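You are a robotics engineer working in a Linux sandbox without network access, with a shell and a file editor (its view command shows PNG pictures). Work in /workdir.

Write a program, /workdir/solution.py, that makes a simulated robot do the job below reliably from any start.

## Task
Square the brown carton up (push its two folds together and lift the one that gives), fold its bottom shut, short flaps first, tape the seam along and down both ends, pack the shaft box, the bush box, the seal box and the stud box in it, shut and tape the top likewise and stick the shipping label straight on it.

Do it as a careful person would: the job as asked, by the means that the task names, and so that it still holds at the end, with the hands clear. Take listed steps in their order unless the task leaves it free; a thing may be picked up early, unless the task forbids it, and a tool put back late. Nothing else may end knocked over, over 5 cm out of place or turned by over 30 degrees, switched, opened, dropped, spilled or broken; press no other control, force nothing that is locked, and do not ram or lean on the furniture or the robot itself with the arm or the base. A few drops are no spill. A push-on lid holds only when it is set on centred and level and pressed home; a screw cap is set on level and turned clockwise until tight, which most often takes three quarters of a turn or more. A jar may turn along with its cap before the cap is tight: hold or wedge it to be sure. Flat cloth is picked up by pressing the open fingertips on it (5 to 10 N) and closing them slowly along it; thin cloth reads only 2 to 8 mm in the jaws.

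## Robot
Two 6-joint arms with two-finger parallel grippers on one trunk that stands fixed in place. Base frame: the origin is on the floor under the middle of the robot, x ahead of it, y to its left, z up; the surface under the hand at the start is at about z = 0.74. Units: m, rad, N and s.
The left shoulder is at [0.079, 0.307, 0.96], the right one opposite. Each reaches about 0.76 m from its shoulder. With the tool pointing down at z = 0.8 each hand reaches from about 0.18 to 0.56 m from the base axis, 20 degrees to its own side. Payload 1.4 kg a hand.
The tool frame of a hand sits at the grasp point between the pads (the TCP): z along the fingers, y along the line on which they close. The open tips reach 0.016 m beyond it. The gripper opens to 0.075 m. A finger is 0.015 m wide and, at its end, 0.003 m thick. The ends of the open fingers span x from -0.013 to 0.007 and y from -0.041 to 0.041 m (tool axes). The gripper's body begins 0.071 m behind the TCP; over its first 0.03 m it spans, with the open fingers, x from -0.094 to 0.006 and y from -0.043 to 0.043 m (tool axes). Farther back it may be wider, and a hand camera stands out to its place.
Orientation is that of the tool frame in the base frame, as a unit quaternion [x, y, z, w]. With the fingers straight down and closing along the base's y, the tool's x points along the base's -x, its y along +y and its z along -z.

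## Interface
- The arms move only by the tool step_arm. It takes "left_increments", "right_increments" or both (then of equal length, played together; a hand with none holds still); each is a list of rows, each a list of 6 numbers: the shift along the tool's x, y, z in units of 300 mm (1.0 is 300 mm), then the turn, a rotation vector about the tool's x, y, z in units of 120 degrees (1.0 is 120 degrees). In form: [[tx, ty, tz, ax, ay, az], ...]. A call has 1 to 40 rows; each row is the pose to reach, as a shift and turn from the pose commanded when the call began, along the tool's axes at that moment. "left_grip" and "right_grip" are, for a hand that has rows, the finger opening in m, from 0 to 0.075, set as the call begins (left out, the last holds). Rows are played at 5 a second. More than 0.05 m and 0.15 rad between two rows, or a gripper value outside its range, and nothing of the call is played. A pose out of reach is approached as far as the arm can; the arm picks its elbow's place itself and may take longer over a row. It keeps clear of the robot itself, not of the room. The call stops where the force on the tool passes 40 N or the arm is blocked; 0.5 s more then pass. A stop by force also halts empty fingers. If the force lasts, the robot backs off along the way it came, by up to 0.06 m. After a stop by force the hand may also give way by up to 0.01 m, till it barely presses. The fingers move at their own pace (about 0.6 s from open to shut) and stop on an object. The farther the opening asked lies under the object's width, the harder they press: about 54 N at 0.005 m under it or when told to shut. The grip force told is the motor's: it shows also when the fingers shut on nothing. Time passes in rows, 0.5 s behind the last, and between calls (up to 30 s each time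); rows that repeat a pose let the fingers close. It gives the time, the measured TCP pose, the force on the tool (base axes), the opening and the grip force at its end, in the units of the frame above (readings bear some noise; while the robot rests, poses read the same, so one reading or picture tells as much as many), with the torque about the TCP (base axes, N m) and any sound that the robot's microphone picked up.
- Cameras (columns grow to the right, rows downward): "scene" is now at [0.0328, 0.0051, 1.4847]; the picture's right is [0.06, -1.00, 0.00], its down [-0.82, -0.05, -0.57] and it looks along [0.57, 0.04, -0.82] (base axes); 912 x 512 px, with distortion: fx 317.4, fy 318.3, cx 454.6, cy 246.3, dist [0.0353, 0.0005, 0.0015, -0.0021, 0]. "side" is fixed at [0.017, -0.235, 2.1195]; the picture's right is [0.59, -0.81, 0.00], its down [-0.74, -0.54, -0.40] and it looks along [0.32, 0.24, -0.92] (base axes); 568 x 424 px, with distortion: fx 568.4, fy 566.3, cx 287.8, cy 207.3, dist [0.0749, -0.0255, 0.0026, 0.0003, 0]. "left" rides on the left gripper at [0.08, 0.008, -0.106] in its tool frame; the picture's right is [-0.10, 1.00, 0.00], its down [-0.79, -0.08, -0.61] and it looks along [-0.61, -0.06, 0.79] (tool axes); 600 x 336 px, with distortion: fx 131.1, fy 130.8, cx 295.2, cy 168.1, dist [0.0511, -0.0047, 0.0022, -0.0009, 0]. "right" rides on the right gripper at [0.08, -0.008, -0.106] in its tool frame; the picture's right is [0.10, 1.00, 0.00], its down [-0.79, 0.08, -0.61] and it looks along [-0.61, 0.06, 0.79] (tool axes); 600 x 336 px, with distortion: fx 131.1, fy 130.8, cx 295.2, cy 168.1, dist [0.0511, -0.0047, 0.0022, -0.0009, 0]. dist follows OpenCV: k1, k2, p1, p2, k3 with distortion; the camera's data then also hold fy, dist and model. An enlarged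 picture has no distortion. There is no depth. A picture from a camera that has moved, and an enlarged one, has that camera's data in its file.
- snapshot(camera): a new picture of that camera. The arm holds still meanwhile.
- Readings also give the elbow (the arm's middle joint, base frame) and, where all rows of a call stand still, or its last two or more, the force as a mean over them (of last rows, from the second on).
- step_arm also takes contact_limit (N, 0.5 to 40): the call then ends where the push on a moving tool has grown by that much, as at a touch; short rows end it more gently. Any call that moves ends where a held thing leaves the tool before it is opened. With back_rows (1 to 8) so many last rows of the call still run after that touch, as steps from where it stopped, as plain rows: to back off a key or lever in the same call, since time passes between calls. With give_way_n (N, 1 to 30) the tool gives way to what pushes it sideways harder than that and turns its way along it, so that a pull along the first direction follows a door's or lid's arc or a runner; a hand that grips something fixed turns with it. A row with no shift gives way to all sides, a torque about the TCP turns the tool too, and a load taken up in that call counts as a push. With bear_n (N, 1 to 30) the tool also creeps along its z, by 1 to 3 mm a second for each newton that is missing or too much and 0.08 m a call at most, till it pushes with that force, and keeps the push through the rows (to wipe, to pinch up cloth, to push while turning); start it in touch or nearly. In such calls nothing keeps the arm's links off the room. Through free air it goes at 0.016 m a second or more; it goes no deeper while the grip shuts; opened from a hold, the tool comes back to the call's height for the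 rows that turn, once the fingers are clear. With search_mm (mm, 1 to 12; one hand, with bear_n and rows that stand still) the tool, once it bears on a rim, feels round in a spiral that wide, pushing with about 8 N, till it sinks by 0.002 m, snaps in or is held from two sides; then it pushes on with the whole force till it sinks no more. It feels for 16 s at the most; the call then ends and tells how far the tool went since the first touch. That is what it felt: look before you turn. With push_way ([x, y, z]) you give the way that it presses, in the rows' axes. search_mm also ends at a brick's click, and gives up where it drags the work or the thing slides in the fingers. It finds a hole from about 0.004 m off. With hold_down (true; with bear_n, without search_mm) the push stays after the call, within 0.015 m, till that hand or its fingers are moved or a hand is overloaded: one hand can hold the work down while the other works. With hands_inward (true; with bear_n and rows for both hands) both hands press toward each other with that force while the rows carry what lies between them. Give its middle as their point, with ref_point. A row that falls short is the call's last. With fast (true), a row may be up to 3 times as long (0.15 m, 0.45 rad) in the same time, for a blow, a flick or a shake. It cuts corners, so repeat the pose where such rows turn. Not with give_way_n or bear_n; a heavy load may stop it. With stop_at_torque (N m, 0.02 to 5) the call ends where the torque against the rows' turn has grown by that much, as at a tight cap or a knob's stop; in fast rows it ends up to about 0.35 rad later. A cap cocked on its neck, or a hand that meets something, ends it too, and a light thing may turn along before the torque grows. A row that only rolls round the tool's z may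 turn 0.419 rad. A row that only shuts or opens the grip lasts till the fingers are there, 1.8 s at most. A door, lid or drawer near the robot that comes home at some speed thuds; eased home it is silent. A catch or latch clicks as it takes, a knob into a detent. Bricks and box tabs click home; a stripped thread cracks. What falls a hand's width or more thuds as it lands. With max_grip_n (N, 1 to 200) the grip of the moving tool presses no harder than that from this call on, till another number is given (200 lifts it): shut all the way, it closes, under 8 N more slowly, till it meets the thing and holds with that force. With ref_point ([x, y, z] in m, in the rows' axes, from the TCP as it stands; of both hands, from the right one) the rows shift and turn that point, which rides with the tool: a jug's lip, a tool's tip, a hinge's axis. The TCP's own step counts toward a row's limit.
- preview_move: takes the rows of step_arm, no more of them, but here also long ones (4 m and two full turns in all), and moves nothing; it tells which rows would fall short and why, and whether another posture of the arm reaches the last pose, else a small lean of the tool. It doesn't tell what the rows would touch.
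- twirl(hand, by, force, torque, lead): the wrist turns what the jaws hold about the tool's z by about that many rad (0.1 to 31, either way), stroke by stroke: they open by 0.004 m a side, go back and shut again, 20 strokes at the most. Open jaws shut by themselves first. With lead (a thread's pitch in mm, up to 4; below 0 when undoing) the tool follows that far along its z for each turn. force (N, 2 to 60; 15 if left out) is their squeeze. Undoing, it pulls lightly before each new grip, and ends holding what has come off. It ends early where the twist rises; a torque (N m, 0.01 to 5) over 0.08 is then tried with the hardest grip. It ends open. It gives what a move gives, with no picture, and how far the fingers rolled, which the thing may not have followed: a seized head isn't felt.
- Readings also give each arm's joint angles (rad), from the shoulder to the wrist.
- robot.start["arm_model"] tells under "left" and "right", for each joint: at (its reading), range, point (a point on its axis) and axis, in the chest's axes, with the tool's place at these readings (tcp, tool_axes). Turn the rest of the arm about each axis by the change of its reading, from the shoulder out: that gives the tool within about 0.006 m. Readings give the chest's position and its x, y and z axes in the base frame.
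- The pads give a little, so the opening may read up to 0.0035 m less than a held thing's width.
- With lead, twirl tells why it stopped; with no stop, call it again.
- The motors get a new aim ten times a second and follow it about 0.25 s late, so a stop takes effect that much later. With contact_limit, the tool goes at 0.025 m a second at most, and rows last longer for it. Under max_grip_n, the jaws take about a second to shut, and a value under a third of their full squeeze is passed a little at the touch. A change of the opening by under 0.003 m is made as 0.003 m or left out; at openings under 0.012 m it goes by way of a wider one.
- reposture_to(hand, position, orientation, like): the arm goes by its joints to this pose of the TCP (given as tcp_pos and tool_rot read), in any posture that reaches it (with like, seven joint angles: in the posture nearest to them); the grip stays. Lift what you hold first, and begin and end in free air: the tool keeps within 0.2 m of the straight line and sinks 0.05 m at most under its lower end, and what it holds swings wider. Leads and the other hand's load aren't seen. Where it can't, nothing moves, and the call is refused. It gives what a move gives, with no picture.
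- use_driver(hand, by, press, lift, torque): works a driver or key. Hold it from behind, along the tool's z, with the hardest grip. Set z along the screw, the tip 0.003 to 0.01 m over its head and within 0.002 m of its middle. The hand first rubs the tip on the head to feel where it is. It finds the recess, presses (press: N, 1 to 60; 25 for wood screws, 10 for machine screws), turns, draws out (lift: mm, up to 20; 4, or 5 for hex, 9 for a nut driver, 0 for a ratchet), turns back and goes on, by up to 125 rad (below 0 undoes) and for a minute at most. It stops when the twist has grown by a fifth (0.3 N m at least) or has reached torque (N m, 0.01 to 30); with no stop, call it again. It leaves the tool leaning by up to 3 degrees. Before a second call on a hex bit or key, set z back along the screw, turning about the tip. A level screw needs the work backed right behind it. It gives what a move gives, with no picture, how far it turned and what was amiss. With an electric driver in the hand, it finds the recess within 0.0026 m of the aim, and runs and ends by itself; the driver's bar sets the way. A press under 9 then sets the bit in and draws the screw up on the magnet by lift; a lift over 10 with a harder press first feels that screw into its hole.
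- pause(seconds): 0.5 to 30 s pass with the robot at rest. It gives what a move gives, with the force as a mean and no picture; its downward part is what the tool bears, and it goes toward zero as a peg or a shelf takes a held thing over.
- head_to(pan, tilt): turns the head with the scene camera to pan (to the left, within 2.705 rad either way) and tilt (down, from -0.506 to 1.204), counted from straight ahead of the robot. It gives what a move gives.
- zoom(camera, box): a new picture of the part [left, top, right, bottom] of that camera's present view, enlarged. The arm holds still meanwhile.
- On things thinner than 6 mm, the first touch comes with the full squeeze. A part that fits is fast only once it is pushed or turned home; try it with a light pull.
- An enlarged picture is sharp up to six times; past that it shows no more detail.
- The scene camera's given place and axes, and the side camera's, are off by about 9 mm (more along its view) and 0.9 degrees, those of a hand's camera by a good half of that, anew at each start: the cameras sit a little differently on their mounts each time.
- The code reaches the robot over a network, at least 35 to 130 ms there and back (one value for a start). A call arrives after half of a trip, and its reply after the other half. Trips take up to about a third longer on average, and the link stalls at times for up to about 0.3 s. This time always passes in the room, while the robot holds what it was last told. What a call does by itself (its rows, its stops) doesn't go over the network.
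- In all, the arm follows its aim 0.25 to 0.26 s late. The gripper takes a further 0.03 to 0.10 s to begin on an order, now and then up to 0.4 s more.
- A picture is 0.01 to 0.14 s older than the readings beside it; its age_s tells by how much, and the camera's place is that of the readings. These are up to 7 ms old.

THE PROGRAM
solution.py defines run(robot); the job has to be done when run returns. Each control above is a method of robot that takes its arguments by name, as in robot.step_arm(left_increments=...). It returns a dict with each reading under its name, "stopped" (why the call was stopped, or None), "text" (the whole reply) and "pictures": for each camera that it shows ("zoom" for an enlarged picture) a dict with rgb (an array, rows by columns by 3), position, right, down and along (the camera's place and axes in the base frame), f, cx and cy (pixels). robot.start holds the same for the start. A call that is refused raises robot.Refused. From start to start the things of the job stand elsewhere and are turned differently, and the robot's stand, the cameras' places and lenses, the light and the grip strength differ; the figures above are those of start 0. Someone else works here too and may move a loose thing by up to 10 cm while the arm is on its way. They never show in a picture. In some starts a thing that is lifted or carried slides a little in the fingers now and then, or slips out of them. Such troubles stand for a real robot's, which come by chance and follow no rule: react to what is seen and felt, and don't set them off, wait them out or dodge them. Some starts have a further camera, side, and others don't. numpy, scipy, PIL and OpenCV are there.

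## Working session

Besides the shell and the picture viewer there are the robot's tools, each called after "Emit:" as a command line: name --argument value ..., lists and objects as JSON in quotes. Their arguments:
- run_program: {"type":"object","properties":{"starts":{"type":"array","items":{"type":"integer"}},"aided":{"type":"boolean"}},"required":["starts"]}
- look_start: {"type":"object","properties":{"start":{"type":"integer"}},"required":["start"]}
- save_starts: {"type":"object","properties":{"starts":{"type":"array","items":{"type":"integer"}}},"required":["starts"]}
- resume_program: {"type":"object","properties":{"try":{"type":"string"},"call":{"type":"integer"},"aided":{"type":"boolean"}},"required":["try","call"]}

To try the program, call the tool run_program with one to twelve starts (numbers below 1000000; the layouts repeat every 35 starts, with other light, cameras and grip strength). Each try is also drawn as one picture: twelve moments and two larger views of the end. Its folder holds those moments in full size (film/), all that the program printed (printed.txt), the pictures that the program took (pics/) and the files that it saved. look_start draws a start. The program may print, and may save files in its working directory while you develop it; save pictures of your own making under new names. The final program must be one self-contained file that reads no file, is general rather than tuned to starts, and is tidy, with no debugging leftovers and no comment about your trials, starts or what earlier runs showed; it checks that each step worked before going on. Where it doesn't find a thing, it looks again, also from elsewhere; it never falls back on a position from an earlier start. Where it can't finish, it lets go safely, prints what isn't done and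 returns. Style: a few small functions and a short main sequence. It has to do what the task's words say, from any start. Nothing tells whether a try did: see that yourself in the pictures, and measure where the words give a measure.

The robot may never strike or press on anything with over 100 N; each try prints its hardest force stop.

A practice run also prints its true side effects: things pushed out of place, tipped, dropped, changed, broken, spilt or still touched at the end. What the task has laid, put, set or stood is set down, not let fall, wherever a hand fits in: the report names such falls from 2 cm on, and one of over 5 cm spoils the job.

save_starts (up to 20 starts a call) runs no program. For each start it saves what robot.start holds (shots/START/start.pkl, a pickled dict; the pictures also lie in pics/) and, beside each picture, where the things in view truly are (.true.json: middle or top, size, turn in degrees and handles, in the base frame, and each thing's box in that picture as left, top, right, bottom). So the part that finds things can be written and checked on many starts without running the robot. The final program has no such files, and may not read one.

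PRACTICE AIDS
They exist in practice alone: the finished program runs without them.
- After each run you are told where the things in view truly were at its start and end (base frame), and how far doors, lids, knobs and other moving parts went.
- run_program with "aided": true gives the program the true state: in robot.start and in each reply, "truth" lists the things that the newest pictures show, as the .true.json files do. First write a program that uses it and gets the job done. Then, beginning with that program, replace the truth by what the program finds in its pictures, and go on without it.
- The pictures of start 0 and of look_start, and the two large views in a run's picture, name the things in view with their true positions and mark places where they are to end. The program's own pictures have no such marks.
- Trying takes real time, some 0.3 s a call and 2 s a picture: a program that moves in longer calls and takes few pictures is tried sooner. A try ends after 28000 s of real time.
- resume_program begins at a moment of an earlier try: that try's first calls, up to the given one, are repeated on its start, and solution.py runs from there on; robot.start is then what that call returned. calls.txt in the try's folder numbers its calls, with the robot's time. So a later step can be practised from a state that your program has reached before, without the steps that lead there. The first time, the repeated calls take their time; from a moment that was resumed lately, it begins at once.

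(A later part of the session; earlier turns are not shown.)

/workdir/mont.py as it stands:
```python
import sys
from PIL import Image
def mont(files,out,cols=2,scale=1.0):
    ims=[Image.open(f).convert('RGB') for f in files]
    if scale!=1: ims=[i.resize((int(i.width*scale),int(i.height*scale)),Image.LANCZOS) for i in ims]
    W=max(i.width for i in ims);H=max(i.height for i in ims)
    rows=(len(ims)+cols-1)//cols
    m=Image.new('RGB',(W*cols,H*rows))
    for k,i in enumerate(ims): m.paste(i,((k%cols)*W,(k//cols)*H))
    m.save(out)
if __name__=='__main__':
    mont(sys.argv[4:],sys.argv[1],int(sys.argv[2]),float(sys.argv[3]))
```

Emit:
run_program --starts '[1,15,11,3,9,32]' --aided true

```text
start 1: the program ran to its end; ended at 183 s after 82 calls; force stops 0; side effects: spares carton right is still touched; picture: runs/068_start1/film.png
truly, at the start (base frame, m): shaft box middle [0.628, 0.256, 0.765], turned 17.0 degrees; brown carton inside top [0.418, 0.046, 0.828], turned -92.0 degrees; bush box middle [0.725, 0.146, 0.757], turned -41.0 degrees; seal box middle [0.431, 0.351, 0.753], turned 72.0 degrees; stud box middle [0.412, 0.238, 0.754], turned 120.0 degrees; shipping label middle [0.54, -0.516, 0.815], turned -76.0 degrees; brown carton back bottom flap middle [0.363, -0.122, 0.752], turned to 0.0 degrees (shut 90.0, open 0.0); brown carton back wall middle [0.457, -0.125, 0.752], turned to 178.0 degrees (shut 90.0, open 0.0); brown carton left bottom flap middle [0.374, 0.083, 0.749], turned to 0.0 degrees (shut 90.0, open 0.0); brown carton front bottom flap middle [0.369, 0.048, 0.742], turned to 0.0 degrees (shut 90.0, open 0.0); brown carton left wall middle [0.464, 0.08, 0.749], turned to 2.0 degrees (shut 90.0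, open 0.0); brown carton back top flap middle [0.55, -0.128, 0.752], turned to 0.0 degrees (shut 90.0, open 0.0); brown carton left top flap middle [0.553, 0.077, 0.749], turned to 0.0 degrees (shut 90.0, open 0.0); brown carton front top flap middle [0.556, 0.042, 0.742], turned to 0.0 degrees (shut 90.0, open 0.0); red tape gun middle [0.53, -0.33, 0.769], turned 7.0 degrees
truly, at the end (base frame, m): brown carton middle [0.467, 0.07, 0.804], turned -88.0 degrees; shaft box middle [0.522, 0.417, 0.765], turned -91.0 degrees; brown carton inside top [0.421, 0.114, 0.878], turned -88.0 degrees; bush box middle [0.725, 0.146, 0.757], turned -41.0 degrees; seal box middle [0.431, 0.351, 0.753], turned 72.0 degrees; stud box middle [0.527, 0.323, 0.754], turned 178.0 degrees; shipping label middle [0.54, -0.516, 0.815], turned -76.0 degrees; brown carton right wall middle [0.472, -0.087, 0.933], turned to 19.7 degrees (shut 90.0, open 0.0); brown carton right bottom flap middle [0.382, -0.089, 0.932], turned to -0.1 degrees (shut 90.0, open 0.0); brown carton back wall middle [0.47, -0.035, 0.939], turned to 160.3 degrees (shut 90.0, open 0.0); brown carton left wall middle [0.466, 0.121, 0.81], turned to 19.7 degrees (shut 90.0, open 0.0); brown carton back bottom flap middle [0.377, -0.038, 0.939], turned to 0.3 degrees (shut 90.0, open 0.0); brown carton right top flap middle [0.562, -0.083, 0.933], turned to 0.8 degrees (shut 90.0, open 0.0); brown carton left top flap middle [0.556, 0.124, 0.81], turned to 0.0 degrees (shut 90.0, open 0.0); brown carton back top flap middle [0.564, -0.032, 0.939], turned to 0.0 degrees (shut 90.0, open 0.0); brown carton left bottom flap middle [0.376, 0.119, 0.81], turned to -0.0 degrees (shut 90.0, open 0.0)
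truly, parts that move: brown carton back bottom flap turns from 90 (shut) to 0 (open) degrees: 0 at the start, 0 to 0.4 on the way, 0.3 at the end; brown carton back wall turns from 90 (shut) to 0 (open) degrees: 178 at the start, 138.5 to 178 on the way, 160.3 at the end; brown carton left bottom flap turns from 90 (shut) to 0 (open) degrees: 0 at the start, 0 to 0 on the way, -0 at the end; brown carton front bottom flap turns from 90 (shut) to 0 (open) degrees: 0 at the start, 0 to 1.1 on the way, 1 at the end; brown carton left wall turns from 90 (shut) to 0 (open) degrees: 2 at the start, 2 to 41.5 on the way, 19.7 at the end; brown carton back top flap turns from 90 (shut) to 0 (open) degrees: 0 at the start, 0 to 0 on the way, 0 at the end; brown carton left top flap turns from 90 (shut) to 0 (open) degrees: 0 at the start, 0 to 0 on the way, 0 at the end; brown carton front top flap turns from 90 (shut) to 0 (open) degrees: 0 at the start, 0 to 0.2 on the way, 0.2 at the end

start 15: the program ran to its end; ended at 139 s after 60 calls; force stops 0; side effects: spares carton right is still touched; picture: runs/068_start15/film.png
truly, at the start (base frame, m): shaft box middle [0.595, 0.473, 0.765], turned -133.0 degrees; brown carton inside top [0.365, 0.245, 0.828], turned -90.0 degrees; bush box middle [0.411, 0.516, 0.757], turned -74.0 degrees; seal box middle [0.301, 0.45, 0.753], turned -110.0 degrees; stud box middle [0.303, 0.558, 0.754], turned -137.0 degrees; shipping label middle [0.365, -0.31, 0.815], turned -90.0 degrees; brown carton back bottom flap middle [0.316, 0.075, 0.752], turned to 0.0 degrees (shut 90.0, open 0.0); brown carton left bottom flap middle [0.32, 0.28, 0.749], turned to 0.0 degrees (shut 90.0, open 0.0); brown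 carton back wall middle [0.41, 0.075, 0.752], turned to 178.0 degrees (shut 90.0, open 0.0); brown carton front bottom flap middle [0.316, 0.245, 0.742], turned to 0.0 degrees (shut 90.0, open 0.0); brown carton left wall middle [0.41, 0.28, 0.749], turned to 2.0 degrees (shut 90.0, open 0.0); red tape gun middle [0.429, -0.151, 0.769], turned 2.0 degrees; brown carton left top flap middle [0.5, 0.28, 0.749], turned to 0.0 degrees (shut 90.0, open 0.0); brown carton back top flap middle [0.504, 0.075, 0.752], turned to 0.0 degrees (shut 90.0, open 0.0); brown carton front top flap middle [0.504, 0.245, 0.742], turned to 0.0 degrees (shut 90.0, open 0.0); label feeder middle [0.391, -0.31, 0.777], turned -90.0 degrees
truly, at the end (base frame, m): brown carton middle [0.401, 0.19, 0.801], turned -75.0 degrees; shaft box middle [0.595, 0.473, 0.765], turned -133.0 degrees; brown carton inside top [0.347, 0.22, 0.876], turned -75.0 degrees; bush box middle [0.411, 0.518, 0.757], turned -74.0 degrees; seal box middle [0.301, 0.45, 0.753], turned -110.0 degrees; stud box middle [0.303, 0.558, 0.754], turned -137.0 degrees; shipping label middle [0.365, -0.31, 0.815], turned -90.0 degrees; brown carton right wall middle [0.442, 0.035, 0.926], turned to 19.8 degrees (shut 90.0, open 0.0); brown carton right bottom flap middle [0.355, 0.012, 0.926], turned to 0.0 degrees (shut 90.0, open 0.0); brown carton back wall middle [0.429, 0.085, 0.934], turned to 160.2 degrees (shut 90.0, open 0.0); brown carton right top flap middle [0.529, 0.058, 0.926], turned to 0.1 degrees (shut 90.0, open 0.0); brown carton left wall middle [0.388, 0.24, 0.809], turned to 19.8 degrees (shut 90.0, open 0.0); brown carton back bottom flap middle [0.338, 0.061, 0.933], turned to 0.3 degrees (shut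 90.0, open 0.0); brown carton back top flap middle [0.52, 0.109, 0.934], turned to 0.0 degrees (shut 90.0, open 0.0); brown carton left top flap middle [0.475, 0.263, 0.809], turned to 0.0 degrees (shut 90.0, open 0.0); brown carton left bottom flap middle [0.301, 0.217, 0.809], turned to -0.0 degrees (shut 90.0, open 0.0)
truly, parts that move: brown carton back bottom flap turns from 90 (shut) to 0 (open) degrees: 0 at the start, 0 to 0.3 on the way, 0.3 at the end; brown carton left bottom flap turns from 90 (shut) to 0 (open) degrees: 0 at the start, 0 to 0 on the way, -0 at the end; brown carton back wall turns from 90 (shut) to 0 (open) degrees: 178 at the start, 132.9 to 178 on the way, 160.2 at the end; brown carton front bottom flap turns from 90 (shut) to 0 (open) degrees: 0 at the start, 0 to 0.3 on the way, 0.3 at the end; brown carton left wall turns from 90 (shut) to 0 (open) degrees: 2 at the start, 2 to 47.1 on the way, 19.8 at the end; brown carton left top flap turns from 90 (shut) to 0 (open) degrees: 0 at the start, 0 to 0 on the way, 0 at the end; brown carton back top flap turns from 90 (shut) to 0 (open) degrees: 0 at the start, 0 to 0 on the way, 0 at the end; brown carton front top flap turns from 90 (shut) to 0 (open) degrees: 0 at the start, 0 to 0.2 on the way, 0.2 at the end

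start 11: the program ran to its end; ended at 190 s after 91 calls; force stops 0; side effects: spares carton right is still touched; picture: runs/068_start11/film.png
truly, at the start (base frame, m): brown carton middle [0.363, 0.133, 0.742], turned -58.0 degrees; shaft box middle [0.6, 0.187, 0.765], turned 116.0 degrees; brown carton inside top [0.325, 0.109, 0.828], turned -58.0 degrees; bush box middle [0.647, 0.368, 0.757], turned 72.0 degrees; seal box middle [0.29, 0.354, 0.753], turned 21.0 degrees; stud box middle [0.392, 0.362, 0.754], turned -43.0 degrees; shipping label middle [0.335, -0.469, 0.815], turned -75.0 degrees; brown carton back bottom flap middle [0.374, -0.061, 0.752], turned to 0.0 degrees (shut 90.0, open 0.0); brown carton left top flap middle [0.421, 0.211, 0.749], turned to 0.0 degrees (shut 90.0, open 0.0); brown carton front bottom flap middle [0.284, 0.083, 0.742], turned to 0.0 degrees (shut 90.0, open 0.0); brown carton left wall middle [0.345, 0.163, 0.749], turned to 2.0 degrees (shut 90.0, open 0.0); brown carton left bottom flap middle [0.268, 0.115, 0.749], turned to 0.0 degrees (shut 90.0, open 0.0); brown carton front top flap middle [0.443, 0.183, 0.742], turned to 0.0 degrees (shut 90.0, open 0.0); brown carton back wall middle [0.453, -0.011, 0.752], turned to 178.0 degrees (shut 90.0, open 0.0); brown carton back top flap middle [0.533, 0.039, 0.752], turned to 0.0 degrees (shut 90.0, open 0.0); red tape gun middle [0.494, -0.277, 0.769], turned 5.0 degrees
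truly, at the end (base frame, m): brown carton middle [0.395, 0.155, 0.804], turned -78.0 degrees; shaft box middle [0.548, 0.325, 0.765], turned 90.0 degrees; brown carton inside top [0.341, 0.19, 0.878], turned -78.0 degrees; bush box middle [0.647, 0.368, 0.757], turned 72.0 degrees; seal box middle [0.276, 0.4, 0.753], turned 0.0 degrees; stud box middle [0.402, 0.424, 0.754], turned 0.0 degrees; shipping label middle [0.335, -0.469, 0.815], turned -75.0 degrees; brown carton right wall middle [0.429, 0.0, 0.932], turned to 17.2 degrees (shut 90.0, open 0.0); brown carton right bottom flap middle [0.341, -0.019, 0.931], turned to -0.1 degrees (shut 90.0, open 0.0); brown carton back wall middle [0.419, 0.048, 0.936], turned to 162.8 degrees (shut 90.0, open 0.0); brown carton left wall middle [0.384, 0.203, 0.808], turned to 17.2 degrees (shut 90.0, open 0.0); brown carton back bottom flap middle [0.327, 0.028, 0.935], turned to 0.4 degrees (shut 90.0, open 0.0); brown carton right top flap middle [0.517, 0.02, 0.932], turned to 0.8 degrees (shut 90.0, open 0.0); brown carton left top flap middle [0.472, 0.222, 0.808], turned to 0.0 degrees (shut 90.0, open 0.0); brown carton back top flap middle [0.51, 0.068, 0.936], turned to 0.0 degrees (shut 90.0, open 0.0); brown carton left bottom flap middle [0.296, 0.183, 0.808], turned to 0.0 degrees (shut 90.0, open 0.0)
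truly, parts that move: brown carton back bottom flap turns from 90 (shut) to 0 (open) degrees: 0 at the start, 0 to 0.4 on the way, 0.4 at the end; brown carton left top flap turns from 90 (shut) to 0 (open) degrees: 0 at the start, 0 to 0 on the way, 0 at the end; brown carton front bottom flap turns from 90 (shut) to 0 (open) degrees: 0 at the start, 0 to 0.6 on the way, 0.6 at the end; brown carton left wall turns from 90 (shut) to 0 (open) degrees: 2 at the start, 2 to 34.2 on the way, 17.2 at the end; brown carton left bottom flap turns from 90 (shut) to 0 (open) degrees: 0 at the start, 0 to 0 on the way, 0 at the end; brown carton front top flap turns from 90 (shut) to 0 (open) degrees: 0 at the start, 0 to 0 on the way, 0 at the end; brown carton back wall turns from 90 (shut) to 0 (open) degrees: 178 at the start, 145.8 to 178 on the way, 162.8 at the end; brown carton back top flap turns from 90 (shut) to 0 (open) degrees: 0 at the start, 0 to 0 on the way, 0 at the end

start 3: the program ran to its end; ended at 53 s after 40 calls; force stops 0; side effects: none; picture: runs/068_start3/film.png
truly, at the start (base frame, m): brown carton middle [0.436, 0.145, 0.742], turned -78.0 degrees; shaft box middle [0.618, 0.419, 0.765], turned 118.0 degrees; brown carton inside top [0.392, 0.136, 0.828], turned -78.0 degrees; bush box middle [0.628, 0.264, 0.757], turned 91.0 degrees; seal box middle [0.397, 0.472, 0.753], turned -53.0 degrees; stud box middle [0.478, 0.339, 0.754], turned -141.0 degrees; shipping label middle [0.476, -0.45, 0.815], turned -97.0 degrees; brown carton back bottom flap middle [0.379, -0.04, 0.752], turned to 0.0 degrees (shut 90.0, open 0.0); brown carton front bottom flap middle [0.344, 0.126, 0.742], turned to 0.0 degrees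 (shut 90.0, open 0.0); brown carton left bottom flap middle [0.34, 0.161, 0.749], turned to 0.0 degrees (shut 90.0, open 0.0); brown carton back wall middle [0.471, -0.021, 0.752], turned to 178.0 degrees (shut 90.0, open 0.0); brown carton left wall middle [0.428, 0.18, 0.749], turned to 2.0 degrees (shut 90.0, open 0.0); brown carton back top flap middle [0.563, -0.001, 0.752], turned to 0.0 degrees (shut 90.0, open 0.0); red tape gun middle [0.466, -0.233, 0.769], turned 4.0 degrees; brown carton front top flap middle [0.527, 0.165, 0.742], turned to 0.0 degrees (shut 90.0, open 0.0); brown carton left top flap middle [0.516, 0.198, 0.749], turned to 0.0 degrees (shut 90.0, open 0.0)
truly, at the end (base frame, m): brown carton middle [0.455, 0.127, 0.742], turned -96.0 degrees; shaft box middle [0.618, 0.419, 0.765], turned 118.0 degrees; brown carton inside top [0.41, 0.131, 0.828], turned -96.0 degrees; bush box middle [0.628, 0.264, 0.757], turned 91.0 degrees; seal box middle [0.397, 0.472, 0.753], turned -53.0 degrees; stud box middle [0.478, 0.339, 0.754], turned -141.0 degrees; shipping label middle [0.436, -0.038, 0.754], turned -77.0 degrees; brown carton back wall middle [0.437, -0.042, 0.752], turned to 178.0 degrees (shut 90.0, open 0.0); brown carton back bottom flap middle [0.343, -0.032, 0.752], turned to -0.1 degrees (shut 90.0, open 0.0); brown carton back top flap middle [0.53, -0.052, 0.751], turned to 0.1 degrees (shut 90.0, open 0.0); red tape gun middle [0.466, -0.233, 0.769], turned 4.0 degrees; brown carton front bottom flap middle [0.361, 0.137, 0.742], turned to 0.2 degrees (shut 90.0, open 0.0); brown carton front top flap middle [0.548, 0.117, 0.742], turned to 0.3 degrees (shut 90.0, open 0.0); brown carton left wall middle [0.458, 0.162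, 0.749], turned to 2.0 degrees (shut 90.0, open 0.0); brown carton left bottom flap middle [0.369, 0.171, 0.749], turned to 0.1 degrees (shut 90.0, open 0.0); brown carton left top flap middle [0.548, 0.152, 0.749], turned to 0.1 degrees (shut 90.0, open 0.0)
truly, parts that move: brown carton back bottom flap turns from 90 (shut) to 0 (open) degrees: 0 at the start, -0.1 to 0 on the way, -0.1 at the end; brown carton front bottom flap turns from 90 (shut) to 0 (open) degrees: 0 at the start, 0 to 0.3 on the way, 0.2 at the end; brown carton left bottom flap turns from 90 (shut) to 0 (open) degrees: 0 at the start, 0 to 0.1 on the way, 0.1 at the end; brown carton back wall turns from 90 (shut) to 0 (open) degrees: 178 at the start, 176.5 to 178 on the way, 178 at the end; brown carton left wall turns from 90 (shut) to 0 (open) degrees: 2 at the start, 2 to 3.5 on the way, 2 at the end; brown carton back top flap turns from 90 (shut) to 0 (open) degrees: 0 at the start, 0 to 0.1 on the way, 0.1 at the end; brown carton front top flap turns from 90 (shut) to 0 (open) degrees: 0 at the start, 0 to 0.3 on the way, 0.3 at the end; brown carton left top flap turns from 90 (shut) to 0 (open) degrees: 0 at the start, 0 to 0.1 on the way, 0.1 at the end

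start 9: the program ran to its end; ended at 51 s after 41 calls; force stops 0; side effects: none; picture: runs/068_start9/film.png
truly, at the start (base frame, m): shaft box middle [0.573, 0.331, 0.765], turned -140.0 degrees; brown carton inside top [0.365, 0.095, 0.828], turned -90.0 degrees; bush box middle [0.603, 0.073, 0.757], turned 77.0 degrees; seal box middle [0.3, 0.406, 0.753], turned 66.0 degrees; stud box middle [0.365, 0.259, 0.754], turned -13.0 degrees; shipping label middle [0.365, -0.46, 0.815], turned -90.0 degrees; brown carton back bottom flap middle [0.316, -0.075, 0.752], turned to 0.0 degrees (shut 90.0, open 0.0); brown carton back wall middle [0.41, -0.075, 0.752], turned to 178.0 degrees (shut 90.0, open 0.0); brown carton left bottom flap middle [0.32, 0.13, 0.749], turned to 0.0 degrees (shut 90.0, open 0.0); brown carton left wall middle [0.41, 0.13, 0.749], turned to 2.0 degrees (shut 90.0, open 0.0); brown carton front bottom flap middle [0.316, 0.095, 0.742], turned to 0.0 degrees (shut 90.0, open 0.0); brown carton left top flap middle [0.5, 0.13, 0.749], turned to 0.0 degrees (shut 90.0, open 0.0); brown carton back top flap middle [0.504, -0.075, 0.752], turned to 0.0 degrees (shut 90.0, open 0.0); brown carton front top flap middle [0.504, 0.095, 0.742], turned to 0.0 degrees (shut 90.0, open 0.0); red tape gun middle [0.429, -0.301, 0.769], turned 2.0 degrees
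truly, at the end (base frame, m): brown carton middle [0.42, 0.082, 0.742], turned -99.0 degrees; shaft box middle [0.573, 0.331, 0.765], turned -140.0 degrees; brown carton inside top [0.376, 0.089, 0.828], turned -99.0 degrees; bush box middle [0.603, 0.073, 0.757], turned 77.0 degrees; seal box middle [0.3, 0.406, 0.753], turned 66.0 degrees; stud box middle [0.365, 0.259, 0.754], turned -13.0 degrees; shipping label middle [0.386, -0.105, 0.754], turned -72.0 degrees; brown carton back wall middle [0.392, -0.086, 0.752], turned to 178.0 degrees (shut 90.0, open 0.0); brown carton back bottom flap middle [0.299, -0.07, 0.752], turned to 0.0 degrees (shut 90.0, open 0.0); brown carton back top flap middle [0.485, -0.101, 0.752], turned to 0.0 degrees (shut 90.0, open 0.0); red tape gun middle [0.429, -0.3, 0.769], turned 2.0 degrees; brown carton front bottom flap middle [0.327, 0.097, 0.742], turned to 0.1 degrees (shut 90.0, open 0.0); brown carton front top flap middle [0.512, 0.067, 0.742], turned to 0.0 degrees (shut 90.0, open 0.0); brown carton left wall middle [0.425, 0.117, 0.749], turned to 2.0 degrees (shut 90.0, open 0.0); brown carton left bottom flap middle [0.337, 0.131, 0.749], turned to 0.0 degrees (shut 90.0, open 0.0); brown carton left top flap middle [0.514, 0.102, 0.749], turned to 0.0 degrees (shut 90.0, open 0.0)
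truly, parts that move: brown carton back bottom flap turns from 90 (shut) to 0 (open) degrees: 0 at the start, 0 to 0 on the way, 0 at the end; brown carton back wall turns from 90 (shut) to 0 (open) degrees: 178 at the start, 178 to 178 on the way, 178 at the end; brown carton left bottom flap turns from 90 (shut) to 0 (open) degrees: 0 at the start, 0 to 0 on the way, 0 at the end; brown carton left wall turns from 90 (shut) to 0 (open) degrees: 2 at the start, 2 to 2 on the way, 2 at the end; brown carton front bottom flap turns from 90 (shut) to 0 (open) degrees: 0 at the start, 0 to 0.1 on the way, 0.1 at the end; brown carton left top flap turns from 90 (shut) to 0 (open) degrees: 0 at the start, 0 to 0 on the way, 0 at the end; brown carton back top flap turns from 90 (shut) to 0 (open) degrees: 0 at the start, 0 to 0 on the way, 0 at the end; brown carton front top flap turns from 90 (shut) to 0 (open) degrees: 0 at the start, 0 to 0 on the way, 0 at the end

start 32: the program ran to its end; ended at 55 s after 42 calls; force stops 1, the hardest at 51 N; side effects: none; picture: runs/068_start32/film.png
truly, at the start (base frame, m): shaft box middle [0.541, 0.229, 0.765], turned 96.0 degrees; brown carton inside top [0.315, 0.195, 0.828], turned -90.0 degrees; bush box middle [0.572, 0.427, 0.757], turned 75.0 degrees; seal box middle [0.315, 0.433, 0.753], turned -105.0 degrees; stud box middle [0.237, 0.507, 0.754], turned -72.0 degrees; shipping label middle [0.315, -0.36, 0.815], turned -90.0 degrees; brown carton back bottom flap middle [0.266, 0.025, 0.752], turned to 0.0 degrees (shut 90.0, open 0.0); brown carton back wall middle [0.36, 0.025, 0.752], turned to 178.0 degrees (shut 90.0, open 0.0); brown carton back top flap middle [0.454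, 0.025, 0.752], turned to 0.0 degrees (shut 90.0, open 0.0); brown carton front bottom flap middle [0.266, 0.195, 0.742], turned to 0.0 degrees (shut 90.0, open 0.0); red tape gun middle [0.379, -0.201, 0.769], turned 2.0 degrees; brown carton left bottom flap middle [0.27, 0.23, 0.749], turned to 0.0 degrees (shut 90.0, open 0.0); brown carton left wall middle [0.36, 0.23, 0.749], turned to 2.0 degrees (shut 90.0, open 0.0); brown carton front top flap middle [0.454, 0.195, 0.742], turned to 0.0 degrees (shut 90.0, open 0.0); brown carton left top flap middle [0.45, 0.23, 0.749], turned to 0.0 degrees (shut 90.0, open 0.0); label feeder middle [0.341, -0.36, 0.777], turned -90.0 degrees
truly, at the end (base frame, m): shaft box middle [0.541, 0.229, 0.765], turned 96.0 degrees; brown carton inside top [0.317, 0.19, 0.829], turned -97.0 degrees; bush box middle [0.572, 0.427, 0.757], turned 75.0 degrees; seal box middle [0.315, 0.433, 0.753], turned -105.0 degrees; stud box middle [0.237, 0.507, 0.754], turned -72.0 degrees; shipping label middle [0.323, -0.363, 0.816], turned -90.0 degrees; brown carton back wall middle [0.34, 0.016, 0.752], turned to 178.0 degrees (shut 90.0, open 0.0); brown carton back bottom flap middle [0.247, 0.028, 0.751], turned to 0.1 degrees (shut 90.0, open 0.0); brown carton back top flap middle [0.433, 0.004, 0.752], turned to 0.0 degrees (shut 90.0, open 0.0); brown carton front bottom flap middle [0.268, 0.196, 0.742], turned to -0.0 degrees (shut 90.0, open 0.0); brown carton front top flap middle [0.454, 0.173, 0.742], turned to -0.0 degrees (shut 90.0, open 0.0); brown carton left wall middle [0.366, 0.219, 0.749], turned to 2.0 degrees (shut 90.0, open 0.0); red tape gun middle [0.379, -0.201, 0.769], turned 2.0 degrees; brown carton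 left bottom flap middle [0.276, 0.231, 0.749], turned to 0.0 degrees (shut 90.0, open 0.0); brown carton left top flap middle [0.455, 0.208, 0.749], turned to 0.0 degrees (shut 90.0, open 0.0); label feeder middle [0.341, -0.36, 0.777], turned -90.0 degrees
truly, parts that move: brown carton back bottom flap turns from 90 (shut) to 0 (open) degrees: 0 at the start, 0 to 0.1 on the way, 0.1 at the end; brown carton back wall turns from 90 (shut) to 0 (open) degrees: 178 at the start, 178 to 178 on the way, 178 at the end; brown carton back top flap turns from 90 (shut) to 0 (open) degrees: 0 at the start, 0 to 0 on the way, 0 at the end; brown carton front bottom flap turns from 90 (shut) to 0 (open) degrees: 0 at the start, 0 to 0 on the way, -0 at the end; brown carton left bottom flap turns from 90 (shut) to 0 (open) degrees: 0 at the start, 0 to 0 on the way, 0 at the end; brown carton left wall turns from 90 (shut) to 0 (open) degrees: 2 at the start, 2 to 2 on the way, 2 at the end; brown carton front top flap turns from 90 (shut) to 0 (open) degrees: 0 at the start, 0 to 0 on the way, -0 at the end; brown carton left top flap turns from 90 (shut) to 0 (open) degrees: 0 at the start, 0 to 0 on the way, 0 at the end
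```

```bash
cd /workdir; for d in runs/068*; do echo "#### $d"; cat $d/o.txt | cut -c1-220; done
```

```text
#### runs/068_start1
== 0 looking over the table: call 0 t 0 cpu 0 real 0
table 0.3200000000000002 [-0.718  0.57 ] leaflet 0.7560000000000006 -0.17799999999999938 0.23400000000000098
gun [0.53, -0.33, 0.769] 7.0 0
carton flat [0.463 0.047] 0.748 -1.7 bw=178
shaft box [0.628, 0.256, 0.765] 17.0 0
bush box [0.725, 0.146, 0.757] -41.0 0
seal box [0.431, 0.351, 0.753] 72.0 0
stud box [0.412, 0.238, 0.754] 120.0 0
== 1 readying the tape gun: call 6 t 9 cpu 1 real 31
gun [0.53, -0.33, 0.769] 7.0 0
gun [0.414, -0.136, 0.78] -60.0 2
== 2 clearing the table: call 30 t 54 cpu 2 real 254
shaft box [0.628, 0.256, 0.765] 17.0 0
bush box [0.725, 0.146, 0.757] -41.0 0
seal box [0.431, 0.351, 0.753] 72.0 0
stud box [0.412, 0.238, 0.754] 120.0 0
shaft box [0.628, 0.256, 0.765] 17.0 0
bush box [0.725, 0.146, 0.757] -41.0 0
seal box [0.431, 0.351, 0.753] 72.0 0
stud box [0.502, 0.255, 0.754] 117.0 0
shaft box [0.628, 0.256, 0.765] 17.0 0
bush box [0.725, 0.146, 0.757] -41.0 0
seal box [0.431, 0.351, 0.753] 72.0 0
stud box [0.527, 0.323, 0.754] 179.0 0
shaft box [0.522, 0.417, 0.765] -91.0 0
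bush box [0.725, 0.146, 0.757] -41.0 0
seal box [0.431, 0.351, 0.753] 72.0 0
stud box [0.527, 0.323, 0.754] 179.0 0
carton flat [0.463 0.045] 0.746 -1.7 
== 3 squaring the carton: call 60 t 113 cpu 6 real 489
carton flat [0.463 0.045] 0.746 -1.7 
squeeze 0 0.3931
squeeze 0.01 0.3928
squeeze 0.025 0.3924
open 16 -0.0132 17.0
open 24 -0.0319 33.4
open 34 -0.0572 26.7
open 45 -0.0458 26.2
open 60 -0.0287 27.3
open 75 -0.0165 41.5
open 90 -0.0185 29.8
open 105 -0.0261 26.5
open 120 -0.0263 23.4
open 133 -0.0199 20.9
Traceback (most recent call last):
  File "solution.py", line 1179, in run
    try: step(rig)
         ~~~~^^^^^
  File "solution.py", line 836, in square_up
    raise Trouble('the carton is not square')
<run_path>.Trouble: the carton is not square

#### runs/068_start11
== 0 looking over the table: call 0 t 0 cpu 0 real 0
table 0.2160000000000001 [-0.698  0.61 ] leaflet 0.7080000000000005 -0.22599999999999942 0.206960000000001
gun [0.494, -0.277, 0.769] 5.0 0
carton flat [0.362 0.135] 0.748 31.9 bw=178
shaft box [0.6, 0.187, 0.765] 116.0 0
bush box [0.647, 0.368, 0.757] 72.0 0
seal box [0.29, 0.354, 0.753] 21.0 0
stud box [0.392, 0.362, 0.754] -43.0 0
== 1 readying the tape gun: call 6 t 8 cpu 1 real 38
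gun [0.494, -0.277, 0.769] 5.0 0
gun [0.426, -0.038, 0.78] -50.0 2
== 2 clearing the table: call 30 t 53 cpu 1 real 258
shaft box [0.6, 0.187, 0.765] 116.0 0
bush box [0.647, 0.368, 0.757] 72.0 0
seal box [0.29, 0.354, 0.753] 21.0 0
stud box [0.392, 0.362, 0.754] -43.0 0
shaft box [0.6, 0.187, 0.765] 116.0 0
bush box [0.647, 0.368, 0.757] 72.0 0
seal box [0.276, 0.4, 0.753] 0.0 0
stud box [0.392, 0.362, 0.754] -43.0 0
shaft box [0.6, 0.187, 0.765] 116.0 0
bush box [0.647, 0.368, 0.757] 72.0 0
seal box [0.276, 0.4, 0.753] 0.0 0
stud box [0.402, 0.424, 0.754] 0.0 0
shaft box [0.548, 0.325, 0.765] 90.0 0
bush box [0.647, 0.368, 0.757] 72.0 0
seal box [0.276, 0.4, 0.753] 0.0 0
stud box [0.402, 0.424, 0.754] 0.0 0
carton flat [0.363 0.135] 0.748 31.9 bw=178
carton flat [0.396 0.127] 0.748 8.0 bw=178
== 3 squaring the carton: call 69 t 124 cpu 5 real 546
carton flat [0.396 0.127] 0.748 8.0 bw=178
squeeze 0 0.3957
squeeze 0.01 0.3951
squeeze 0.025 0.3941
open 16 -0.0648 29.1
open 24 -0.0695 27.0
open 34 -0.0559 20.8
open 45 -0.0448 19.5
open 60 -0.0272 19.8
open 75 -0.0137 34.2
open 90 -0.0142 28.1
open 105 -0.021 24.3
open 120 -0.023 21.6
open 133 -0.0224 18.4
Traceback (most recent call last):
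  File "solution.py", line 1179, in run
    try: step(rig)
         ~~~~^^^^^
  File "solution.py", line 836, in square_up
    raise Trouble('the carton is not square')
<run_path>.Trouble: the carton is not square

#### runs/068_start15
== 0 looking over the table: call 0 t 0 cpu 0 real 0
table 0.2200000000000001 [-0.562  0.722] leaflet 0.7102000000000005 -0.06999999999999929 0.3540000000000011
gun [0.429, -0.151, 0.769] 2.0 0
carton flat [0.41  0.247] 0.748 -0.0 bw=178
shaft box [0.595, 0.473, 0.765] -133.0 0
bush box [0.411, 0.516, 0.757] -74.0 0
seal box [0.301, 0.45, 0.753] -110.0 0
stud box [0.303, 0.558, 0.754] -137.0 0
== 1 readying the tape gun: call 6 t 9 cpu 1 real 37
gun [0.429, -0.151, 0.769] 2.0 0
gun [0.355, 0.037, 0.779] -43.0 2
== 2 clearing the table: call 30 t 53 cpu 2 real 264
shaft box [0.595, 0.473, 0.765] -133.0 0
bush box [0.411, 0.516, 0.757] -74.0 0
seal box [0.301, 0.45, 0.753] -110.0 0
stud box [0.303, 0.558, 0.754] -137.0 0
carton flat [0.41  0.247] 0.748 -0.0 bw=178
carton flat [0.405 0.163] 0.748 12.7 bw=178
== 3 squaring the carton: call 38 t 71 cpu 4 real 347
carton flat [0.405 0.163] 0.748 12.7 bw=178
squeeze 0 0.3926
squeeze 0.01 0.3922
squeeze 0.025 0.3915
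open 16 -0.0145 19.1
open 24 -0.0128 27.0
open 34 -0.0363 44.3
open 45 -0.0346 39.4
open 60 -0.0244 47.1
open 75 -0.0196 41.7
open 90 -0.0101 34.0
open 105 -0.0236 27.8
open 120 -0.0233 24.2
open 133 -0.0201 20.7
Traceback (most recent call last):
  File "solution.py", line 1179, in run
    try: step(rig)
         ~~~~^^^^^
  File "solution.py", line 836, in square_up
    raise Trouble('the carton is not square')
<run_path>.Trouble: the carton is not square

#### runs/068_start3
== 0 looking over the table: call 0 t 0 cpu 0 real 0
table 0.27200000000000013 [-0.658  0.63 ] leaflet 0.7240000000000005 -0.06599999999999928 0.3540000000000011
gun [0.466, -0.233, 0.769] 4.0 0
carton flat [0.435 0.147] 0.748 12.1 bw=178
shaft box [0.618, 0.419, 0.765] 118.0 0
bush box [0.628, 0.264, 0.757] 91.0 0
seal box [0.397, 0.472, 0.753] -53.0 0
stud box [0.478, 0.339, 0.754] -141.0 0
== 1 label: call 6 t 8 cpu 1 real 32
dip 25 90 0.019469460564839385
pre 9 [0.476, -0.45, 0.815] [0.076, 0.114, 0.0] -97.0 0 [0.814, 0.816] tip [ 0.407 -0.44   0.827] 0.0351 
in 11 [0.476, -0.45, 0.815] [0.076, 0.114, 0.0] -97.0 0 [0.814, 0.816] tip [ 0.437 -0.446  0.815] 0.0351 
shut 14 [0.479, -0.45, 0.823] [0.076, 0.114, 0.0] -97.0 0 [0.815, 0.831] tip [ 0.437 -0.446  0.819] 0.0004 
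up 16 [0.479, -0.45, 0.836] [0.076, 0.114, 0.0] -97.0 21 [0.815, 0.856] tip [ 0.439 -0.446  0.845] 0.0004 
up2 18 [0.471, -0.448, 0.893] [0.076, 0.114, 0.0] -97.0 36 [0.861, 0.925] tip [ 0.438 -0.445  0.914] 0.0004 
over 20 [0.461, -0.021, 0.829] [0.076, 0.114, 0.0] -59.0 39 [0.795, 0.864] tip [ 0.434 -0.039  0.854] 0.0004 
low0.06 23 [0.461, -0.021, 0.788] [0.076, 0.114, 0.0] -59.0 39 [0.754, 0.823] tip [ 0.435 -0.039  0.813] 0.0004 
low0.03 25 [0.469, -0.015, 0.774] [0.076, 0.114, 0.0] -59.0 21 [0.753, 0.795] tip [ 0.436 -0.039  0.785] 0.0004 
low0.004 28 [0.472, -0.014, 0.762] [0.076, 0.114, 0.0] -59.0 2 [0.753, 0.771] tip [ 0.437 -0.037  0.761] 0.0004 
open 30 [0.471, -0.015, 0.759] [0.076, 0.114, 0.0] -59.0 0 [0.753, 0.764] tip [ 0.437 -0.038  0.761] 0.0152 
out 32 [0.441, -0.043, 0.757] [0.076, 0.114, 0.0] -69.0 1 [0.752, 0.762] tip [ 0.401 -0.059  0.758] 0.0152 
off 34 [0.426, -0.047, 0.796] [0.076, 0.114, 0.0] -64.0 4 [0.773, 0.818] tip [ 0.399 -0.061  0.812] 0.0152 
goal [ 0.471 -0.019  0.754] -60.0
press 37 [0.464, -0.017, 0.752] [0.076, 0.114, 0.0] -52.0 2 [0.75, 0.754] tip [ 0.47  -0.02   0.754] 0.0 
wiped 40 [0.436, -0.038, 0.754] [0.076, 0.114, 0.0] -77.0 0 [0.753, 0.754] tip [ 0.432 -0.045  0.809] 0.0 
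== 2 end: call 40 t 53 real 290
#### runs/068_start32
== 0 looking over the table: call 0 t 0 cpu 0 real 0
table 0.2000000000000001 [-0.566  0.714] leaflet 0.6640000000000005 -0.0819999999999993 0.3420000000000011
gun [0.379, -0.201, 0.769] 2.0 0
carton flat [0.36  0.197] 0.748 -0.0 bw=178
shaft box [0.541, 0.229, 0.765] 96.0 0
bush box [0.572, 0.427, 0.757] 75.0 0
seal box [0.315, 0.433, 0.753] -105.0 0
stud box [0.237, 0.507, 0.754] -72.0 0
== 1 label: call 6 t 9 cpu 1 real 34
dip 60 90 0.006914382100347248
pre 9 [0.315, -0.36, 0.815] [0.076, 0.114, 0.0] -90.0 0 [0.814, 0.816] tip [ 0.258 -0.36   0.841] 0.035 
in 11 [0.315, -0.36, 0.815] [0.076, 0.114, 0.0] -90.0 0 [0.814, 0.816] tip [ 0.277 -0.359  0.816] 0.035 
  STOP 13 stopped in row 1 (right hand): the force on the tool passed its limit at 51 N (the readings are from []
shut 14 [0.324, -0.363, 0.826] [0.076, 0.114, 0.0] -90.0 10 [0.815, 0.837] tip [ 0.286 -0.362  0.827] 0.0168 
up 16 [0.326, -0.363, 0.827] [0.076, 0.114, 0.0] -90.0 0 [0.815, 0.839] tip [ 0.278 -0.359  0.846] 0.0168 
up2 18 [0.323, -0.363, 0.816] [0.076, 0.114, 0.0] -90.0 2 [0.814, 0.817] tip [ 0.281 -0.36   0.916] 0.0168 
over 20 [0.323, -0.363, 0.816] [0.076, 0.114, 0.0] -90.0 2 [0.814, 0.817] tip [0.318 0.007 0.845] 0.0168 
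low0.06 24 [0.323, -0.363, 0.816] [0.076, 0.114, 0.0] -90.0 2 [0.814, 0.817] tip [0.322 0.007 0.808] 0.0168 
low0.03 27 [0.323, -0.363, 0.816] [0.076, 0.114, 0.0] -90.0 2 [0.814, 0.817] tip [0.32  0.009 0.779] 0.0168 
low0.004 30 [0.323, -0.363, 0.816] [0.076, 0.114, 0.0] -90.0 2 [0.814, 0.817] tip [0.325 0.013 0.763] 0.0168 
open 32 [0.323, -0.363, 0.816] [0.076, 0.114, 0.0] -90.0 2 [0.814, 0.817] tip [0.325 0.013 0.762] 0.0138 
out 34 [0.323, -0.363, 0.816] [0.076, 0.114, 0.0] -90.0 2 [0.814, 0.817] tip [ 0.297 -0.007  0.762] 0.0138 
off 36 [0.323, -0.363, 0.816] [0.076, 0.114, 0.0] -90.0 2 [0.814, 0.817] tip [ 0.29  -0.007  0.812] 0.0138 
goal [0.36  0.027 0.754] -60.0
press 39 [0.323, -0.363, 0.816] [0.076, 0.114, 0.0] -90.0 2 [0.814, 0.817] tip [0.351 0.031 0.758] 0.0 
wiped 42 [0.323, -0.363, 0.816] [0.076, 0.114, 0.0] -90.0 2 [0.814, 0.817] tip [0.328 0.023 0.807] 0.0 
== 2 end: call 42 t 55 real 264
#### runs/068_start9
== 0 looking over the table: call 0 t 0 cpu 0 real 1
table 0.22400000000000012 [-0.698  0.598] leaflet 0.7160000000000005 -0.22199999999999942 0.20600000000000096
gun [0.429, -0.301, 0.769] 2.0 0
carton flat [0.41  0.097] 0.748 -0.0 bw=178
shaft box [0.573, 0.331, 0.765] -140.0 0
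bush box [0.603, 0.073, 0.757] 77.0 0
seal box [0.3, 0.406, 0.753] 66.0 0
stud box [0.365, 0.259, 0.754] -13.0 0
== 1 label: call 6 t 8 cpu 1 real 35
dip 35 90 0.011067916267849667
pre 9 [0.365, -0.46, 0.815] [0.076, 0.114, 0.0] -90.0 0 [0.814, 0.816] tip [ 0.3   -0.461  0.833] 0.0352 
in 11 [0.365, -0.46, 0.815] [0.076, 0.114, 0.0] -90.0 0 [0.814, 0.816] tip [ 0.326 -0.457  0.814] 0.0352 
shut 14 [0.369, -0.461, 0.826] [0.076, 0.114, 0.0] -91.0 1 [0.815, 0.838] tip [ 0.33  -0.458  0.824] 0.0004 
up 16 [0.362, -0.462, 0.836] [0.076, 0.114, 0.0] -93.0 20 [0.815, 0.857] tip [ 0.326 -0.458  0.843] 0.0004 
up2 18 [0.349, -0.459, 0.884] [0.076, 0.114, 0.0] -93.0 48 [0.842, 0.925] tip [ 0.324 -0.457  0.912] 0.0004 
over 20 [0.401, -0.099, 0.821] [0.076, 0.114, 0.0] -63.0 50 [0.78, 0.863] tip [ 0.377 -0.093  0.856] 0.0004 
low0.06 23 [0.405, -0.096, 0.788] [0.076, 0.114, 0.0] -63.0 39 [0.753, 0.823] tip [ 0.375 -0.093  0.816] 0.0004 
low0.03 26 [0.411, -0.093, 0.772] [0.076, 0.114, 0.0] -63.0 18 [0.753, 0.791] tip [ 0.375 -0.093  0.783] 0.0004 
low0.004 29 [0.417, -0.087, 0.763] [0.076, 0.114, 0.0] -62.0 1 [0.752, 0.775] tip [ 0.379 -0.089  0.768] 0.0004 
open 31 [0.415, -0.089, 0.759] [0.076, 0.114, 0.0] -63.0 2 [0.749, 0.769] tip [ 0.38  -0.089  0.768] 0.0152 
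out 33 [0.406, -0.094, 0.751] [0.076, 0.114, 0.0] -66.0 2 [0.749, 0.754] tip [ 0.345 -0.112  0.766] 0.0152 
off 35 [0.406, -0.094, 0.754] [0.076, 0.114, 0.0] -66.0 0 [0.753, 0.754] tip [ 0.344 -0.112  0.823] 0.0152 
goal [ 0.41  -0.073  0.754] -60.0
press 38 [0.406, -0.094, 0.751] [0.076, 0.114, 0.0] -66.0 2 [0.749, 0.754] tip [ 0.41  -0.073  0.758] 0.0 
wiped 41 [0.386, -0.105, 0.754] [0.076, 0.114, 0.0] -72.0 0 [0.753, 0.754] tip [ 0.374 -0.094  0.814] 0.0 
== 2 end: call 41 t 51 real 339
```

```bash
cd /workdir; ls runs/068_start3 runs/068_start15/film; python3 mont.py v/a.png 4 0.5 runs/068_start3/L0{11,14,16,20,25,28,30,32,34,37,40}*.png runs/068_start32/L014*.png; ls -d runs/01[0-3]*; grep -n "def run" -A45 runs/012_start31/solution.py | cut -c1-200; cat runs/012_start31/o.txt runs/012_start31/printed.txt 2>/dev/null | cut -c1-170 | head -40
```

```text
runs/068_start15/film:
00_0s.png
01_9s.png
02_14s.png
03_28s.png
04_47s.png
05_59s.png
06_64s.png
07_77s.png
08_88s.png
09_100s.png
10_132s.png
11_139s.png

runs/068_start3:
L009pre.png
L011in.png
L014shut.png
L016up.png
L018up2.png
L020over.png
L023low0.06.png
L025low0.03.png
L028low0.004.png
L030open.png
L032out.png
L034off.png
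L037press.png
L040wiped.png
calls.txt
cases.pk
film
film.png
hand.png
o.txt
pics
printed.txt
side.png
solution.py
steps.pk
runs/010_start31
runs/011_start31
runs/012_start31
runs/013_start31
3:def run(robot):
4-    g=resume(robot,'009_start31',33); g.snap('scene'); 
5-    c=np.array([0.36,0.164,0.74]); hinge=c-0.12*Y+0.004*Z
6-    RL=turn(X,-62)@DOWN; RR=turn(X,45)@DOWN; L=c+0.12*Y
7-    def at(a,r=0.17): a=np.radians(a); return hinge+r*np.array([0,-np.cos(a),np.sin(a)])
8-    for a in (95,105,115,125,133):
9-        p=at(a); f=unit(L-p)*4
10-        g.move(left=loaded('left',tip(L,RL),-4*Y-2*Z,L),right=loaded('right',tip(p,RR),f,p),v=0.006,w=0.06); line(g,f'a{a}')
11-    g.call('pause',seconds=30); line(g)
12-    g.zoom('scene',c+0.08*Z,0.18,'c')
13-    g.move(right=g.cmd['right']@pose([0,0,-0.1]),v=0.02); line(g,'rel','r')
14-    for i in range(3): g.call('pause',seconds=10); line(g,'10s','r')
15-    g.end()
a95 #35 L(360,295,771) d(2,4,26) r(0,3,1) F(-2,-1,12) o0 R(359,52,930) d(1,-0,11) r(2,-1,0) F(-0,-2,2) o0 | bw78.8 ftf0.1 lw101.2 rw101.2 [0.362, 0.162, 0.756] -89.0 7
a105 #36 L(360,295,771) d(2,4,26) r(0,3,1) F(1,2,12) o0 R(358,83,926) d(0,3,13) r(2,-1,0) F(-2,-2,2) o0 | bw67.9 ftf0.1 lw112.1 rw112.1 [0.362, 0.162, 0.756] -89.0 7
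a115 #37 L(361,295,771) d(3,4,26) r(-0,3,1) F(0,2,12) o0 R(358,112,916) d(1,5,16) r(3,-1,1) F(-3,-3,2) o0 | bw57.4 ftf0.1 lw122.6 rw122.6 [0.362, 0.162, 0.756] -89.0 7
a125 #38 L(361,296,771) d(3,4,26) r(-0,3,1) F(0,2,12) o0 R(358,140,901) d(1,8,16) r(3,-1,1) F(-6,-6,3) o0 | bw46.7 ftf0.1 lw133.3 rw133.3 [0.362, 0.162, 0.757] -90.0 7
a133 #39 L(361,296,771) d(3,5,26) r(0,3,1) F(1,0,11) o0 R(364,147,899) d(7,-3,30) r(3,-1,0) F(-0,-8,7) o0 | bw45 ftf1.5 ltf0.3 lw135 rw135 [0.365, 0.162, 0.757] -88.0 7
 #40 L(361,296,770) d(3,5,25) r(0,3,1) F(0,2,12) o0 R(364,148,898) d(7,-3,29) r(3,-1,0) F(-2,-7,8) o0 | bw45 ftf1.5 ltf0.3 lw135 rw135 [0.365, 0.163, 0.757] -88.0 7
rel #42 R(355,83,938) d(-2,3,-2) r(-0,0,-0) F(7,5,0) o0 | bw81.7 ltf0.3 lw98.3 rw98.3 [0.356, 0.14, 0.742] -91.0 0
10s #43 R(355,82,938) d(-1,2,-3) r(-0,0,-0) F(0,1,-1) o0 | bw86 ltf0.3 lw94 rw94 [0.356, 0.14, 0.742] -91.0 0
10s #44 R(355,82,939) d(-1,2,-2) r(-0,0,-0) F(1,1,1) o0 | bw86 ltf0.3 lw94 rw94 [0.356, 0.14, 0.742] -91.0 0
10s #45 R(356,82,939) d(-1,2,-2) r(-0,0,-0) F(1,0,-1) o0 | bw86 ltf0.3 lw94 rw94 [0.356, 0.14, 0.742] -91.0 0
```

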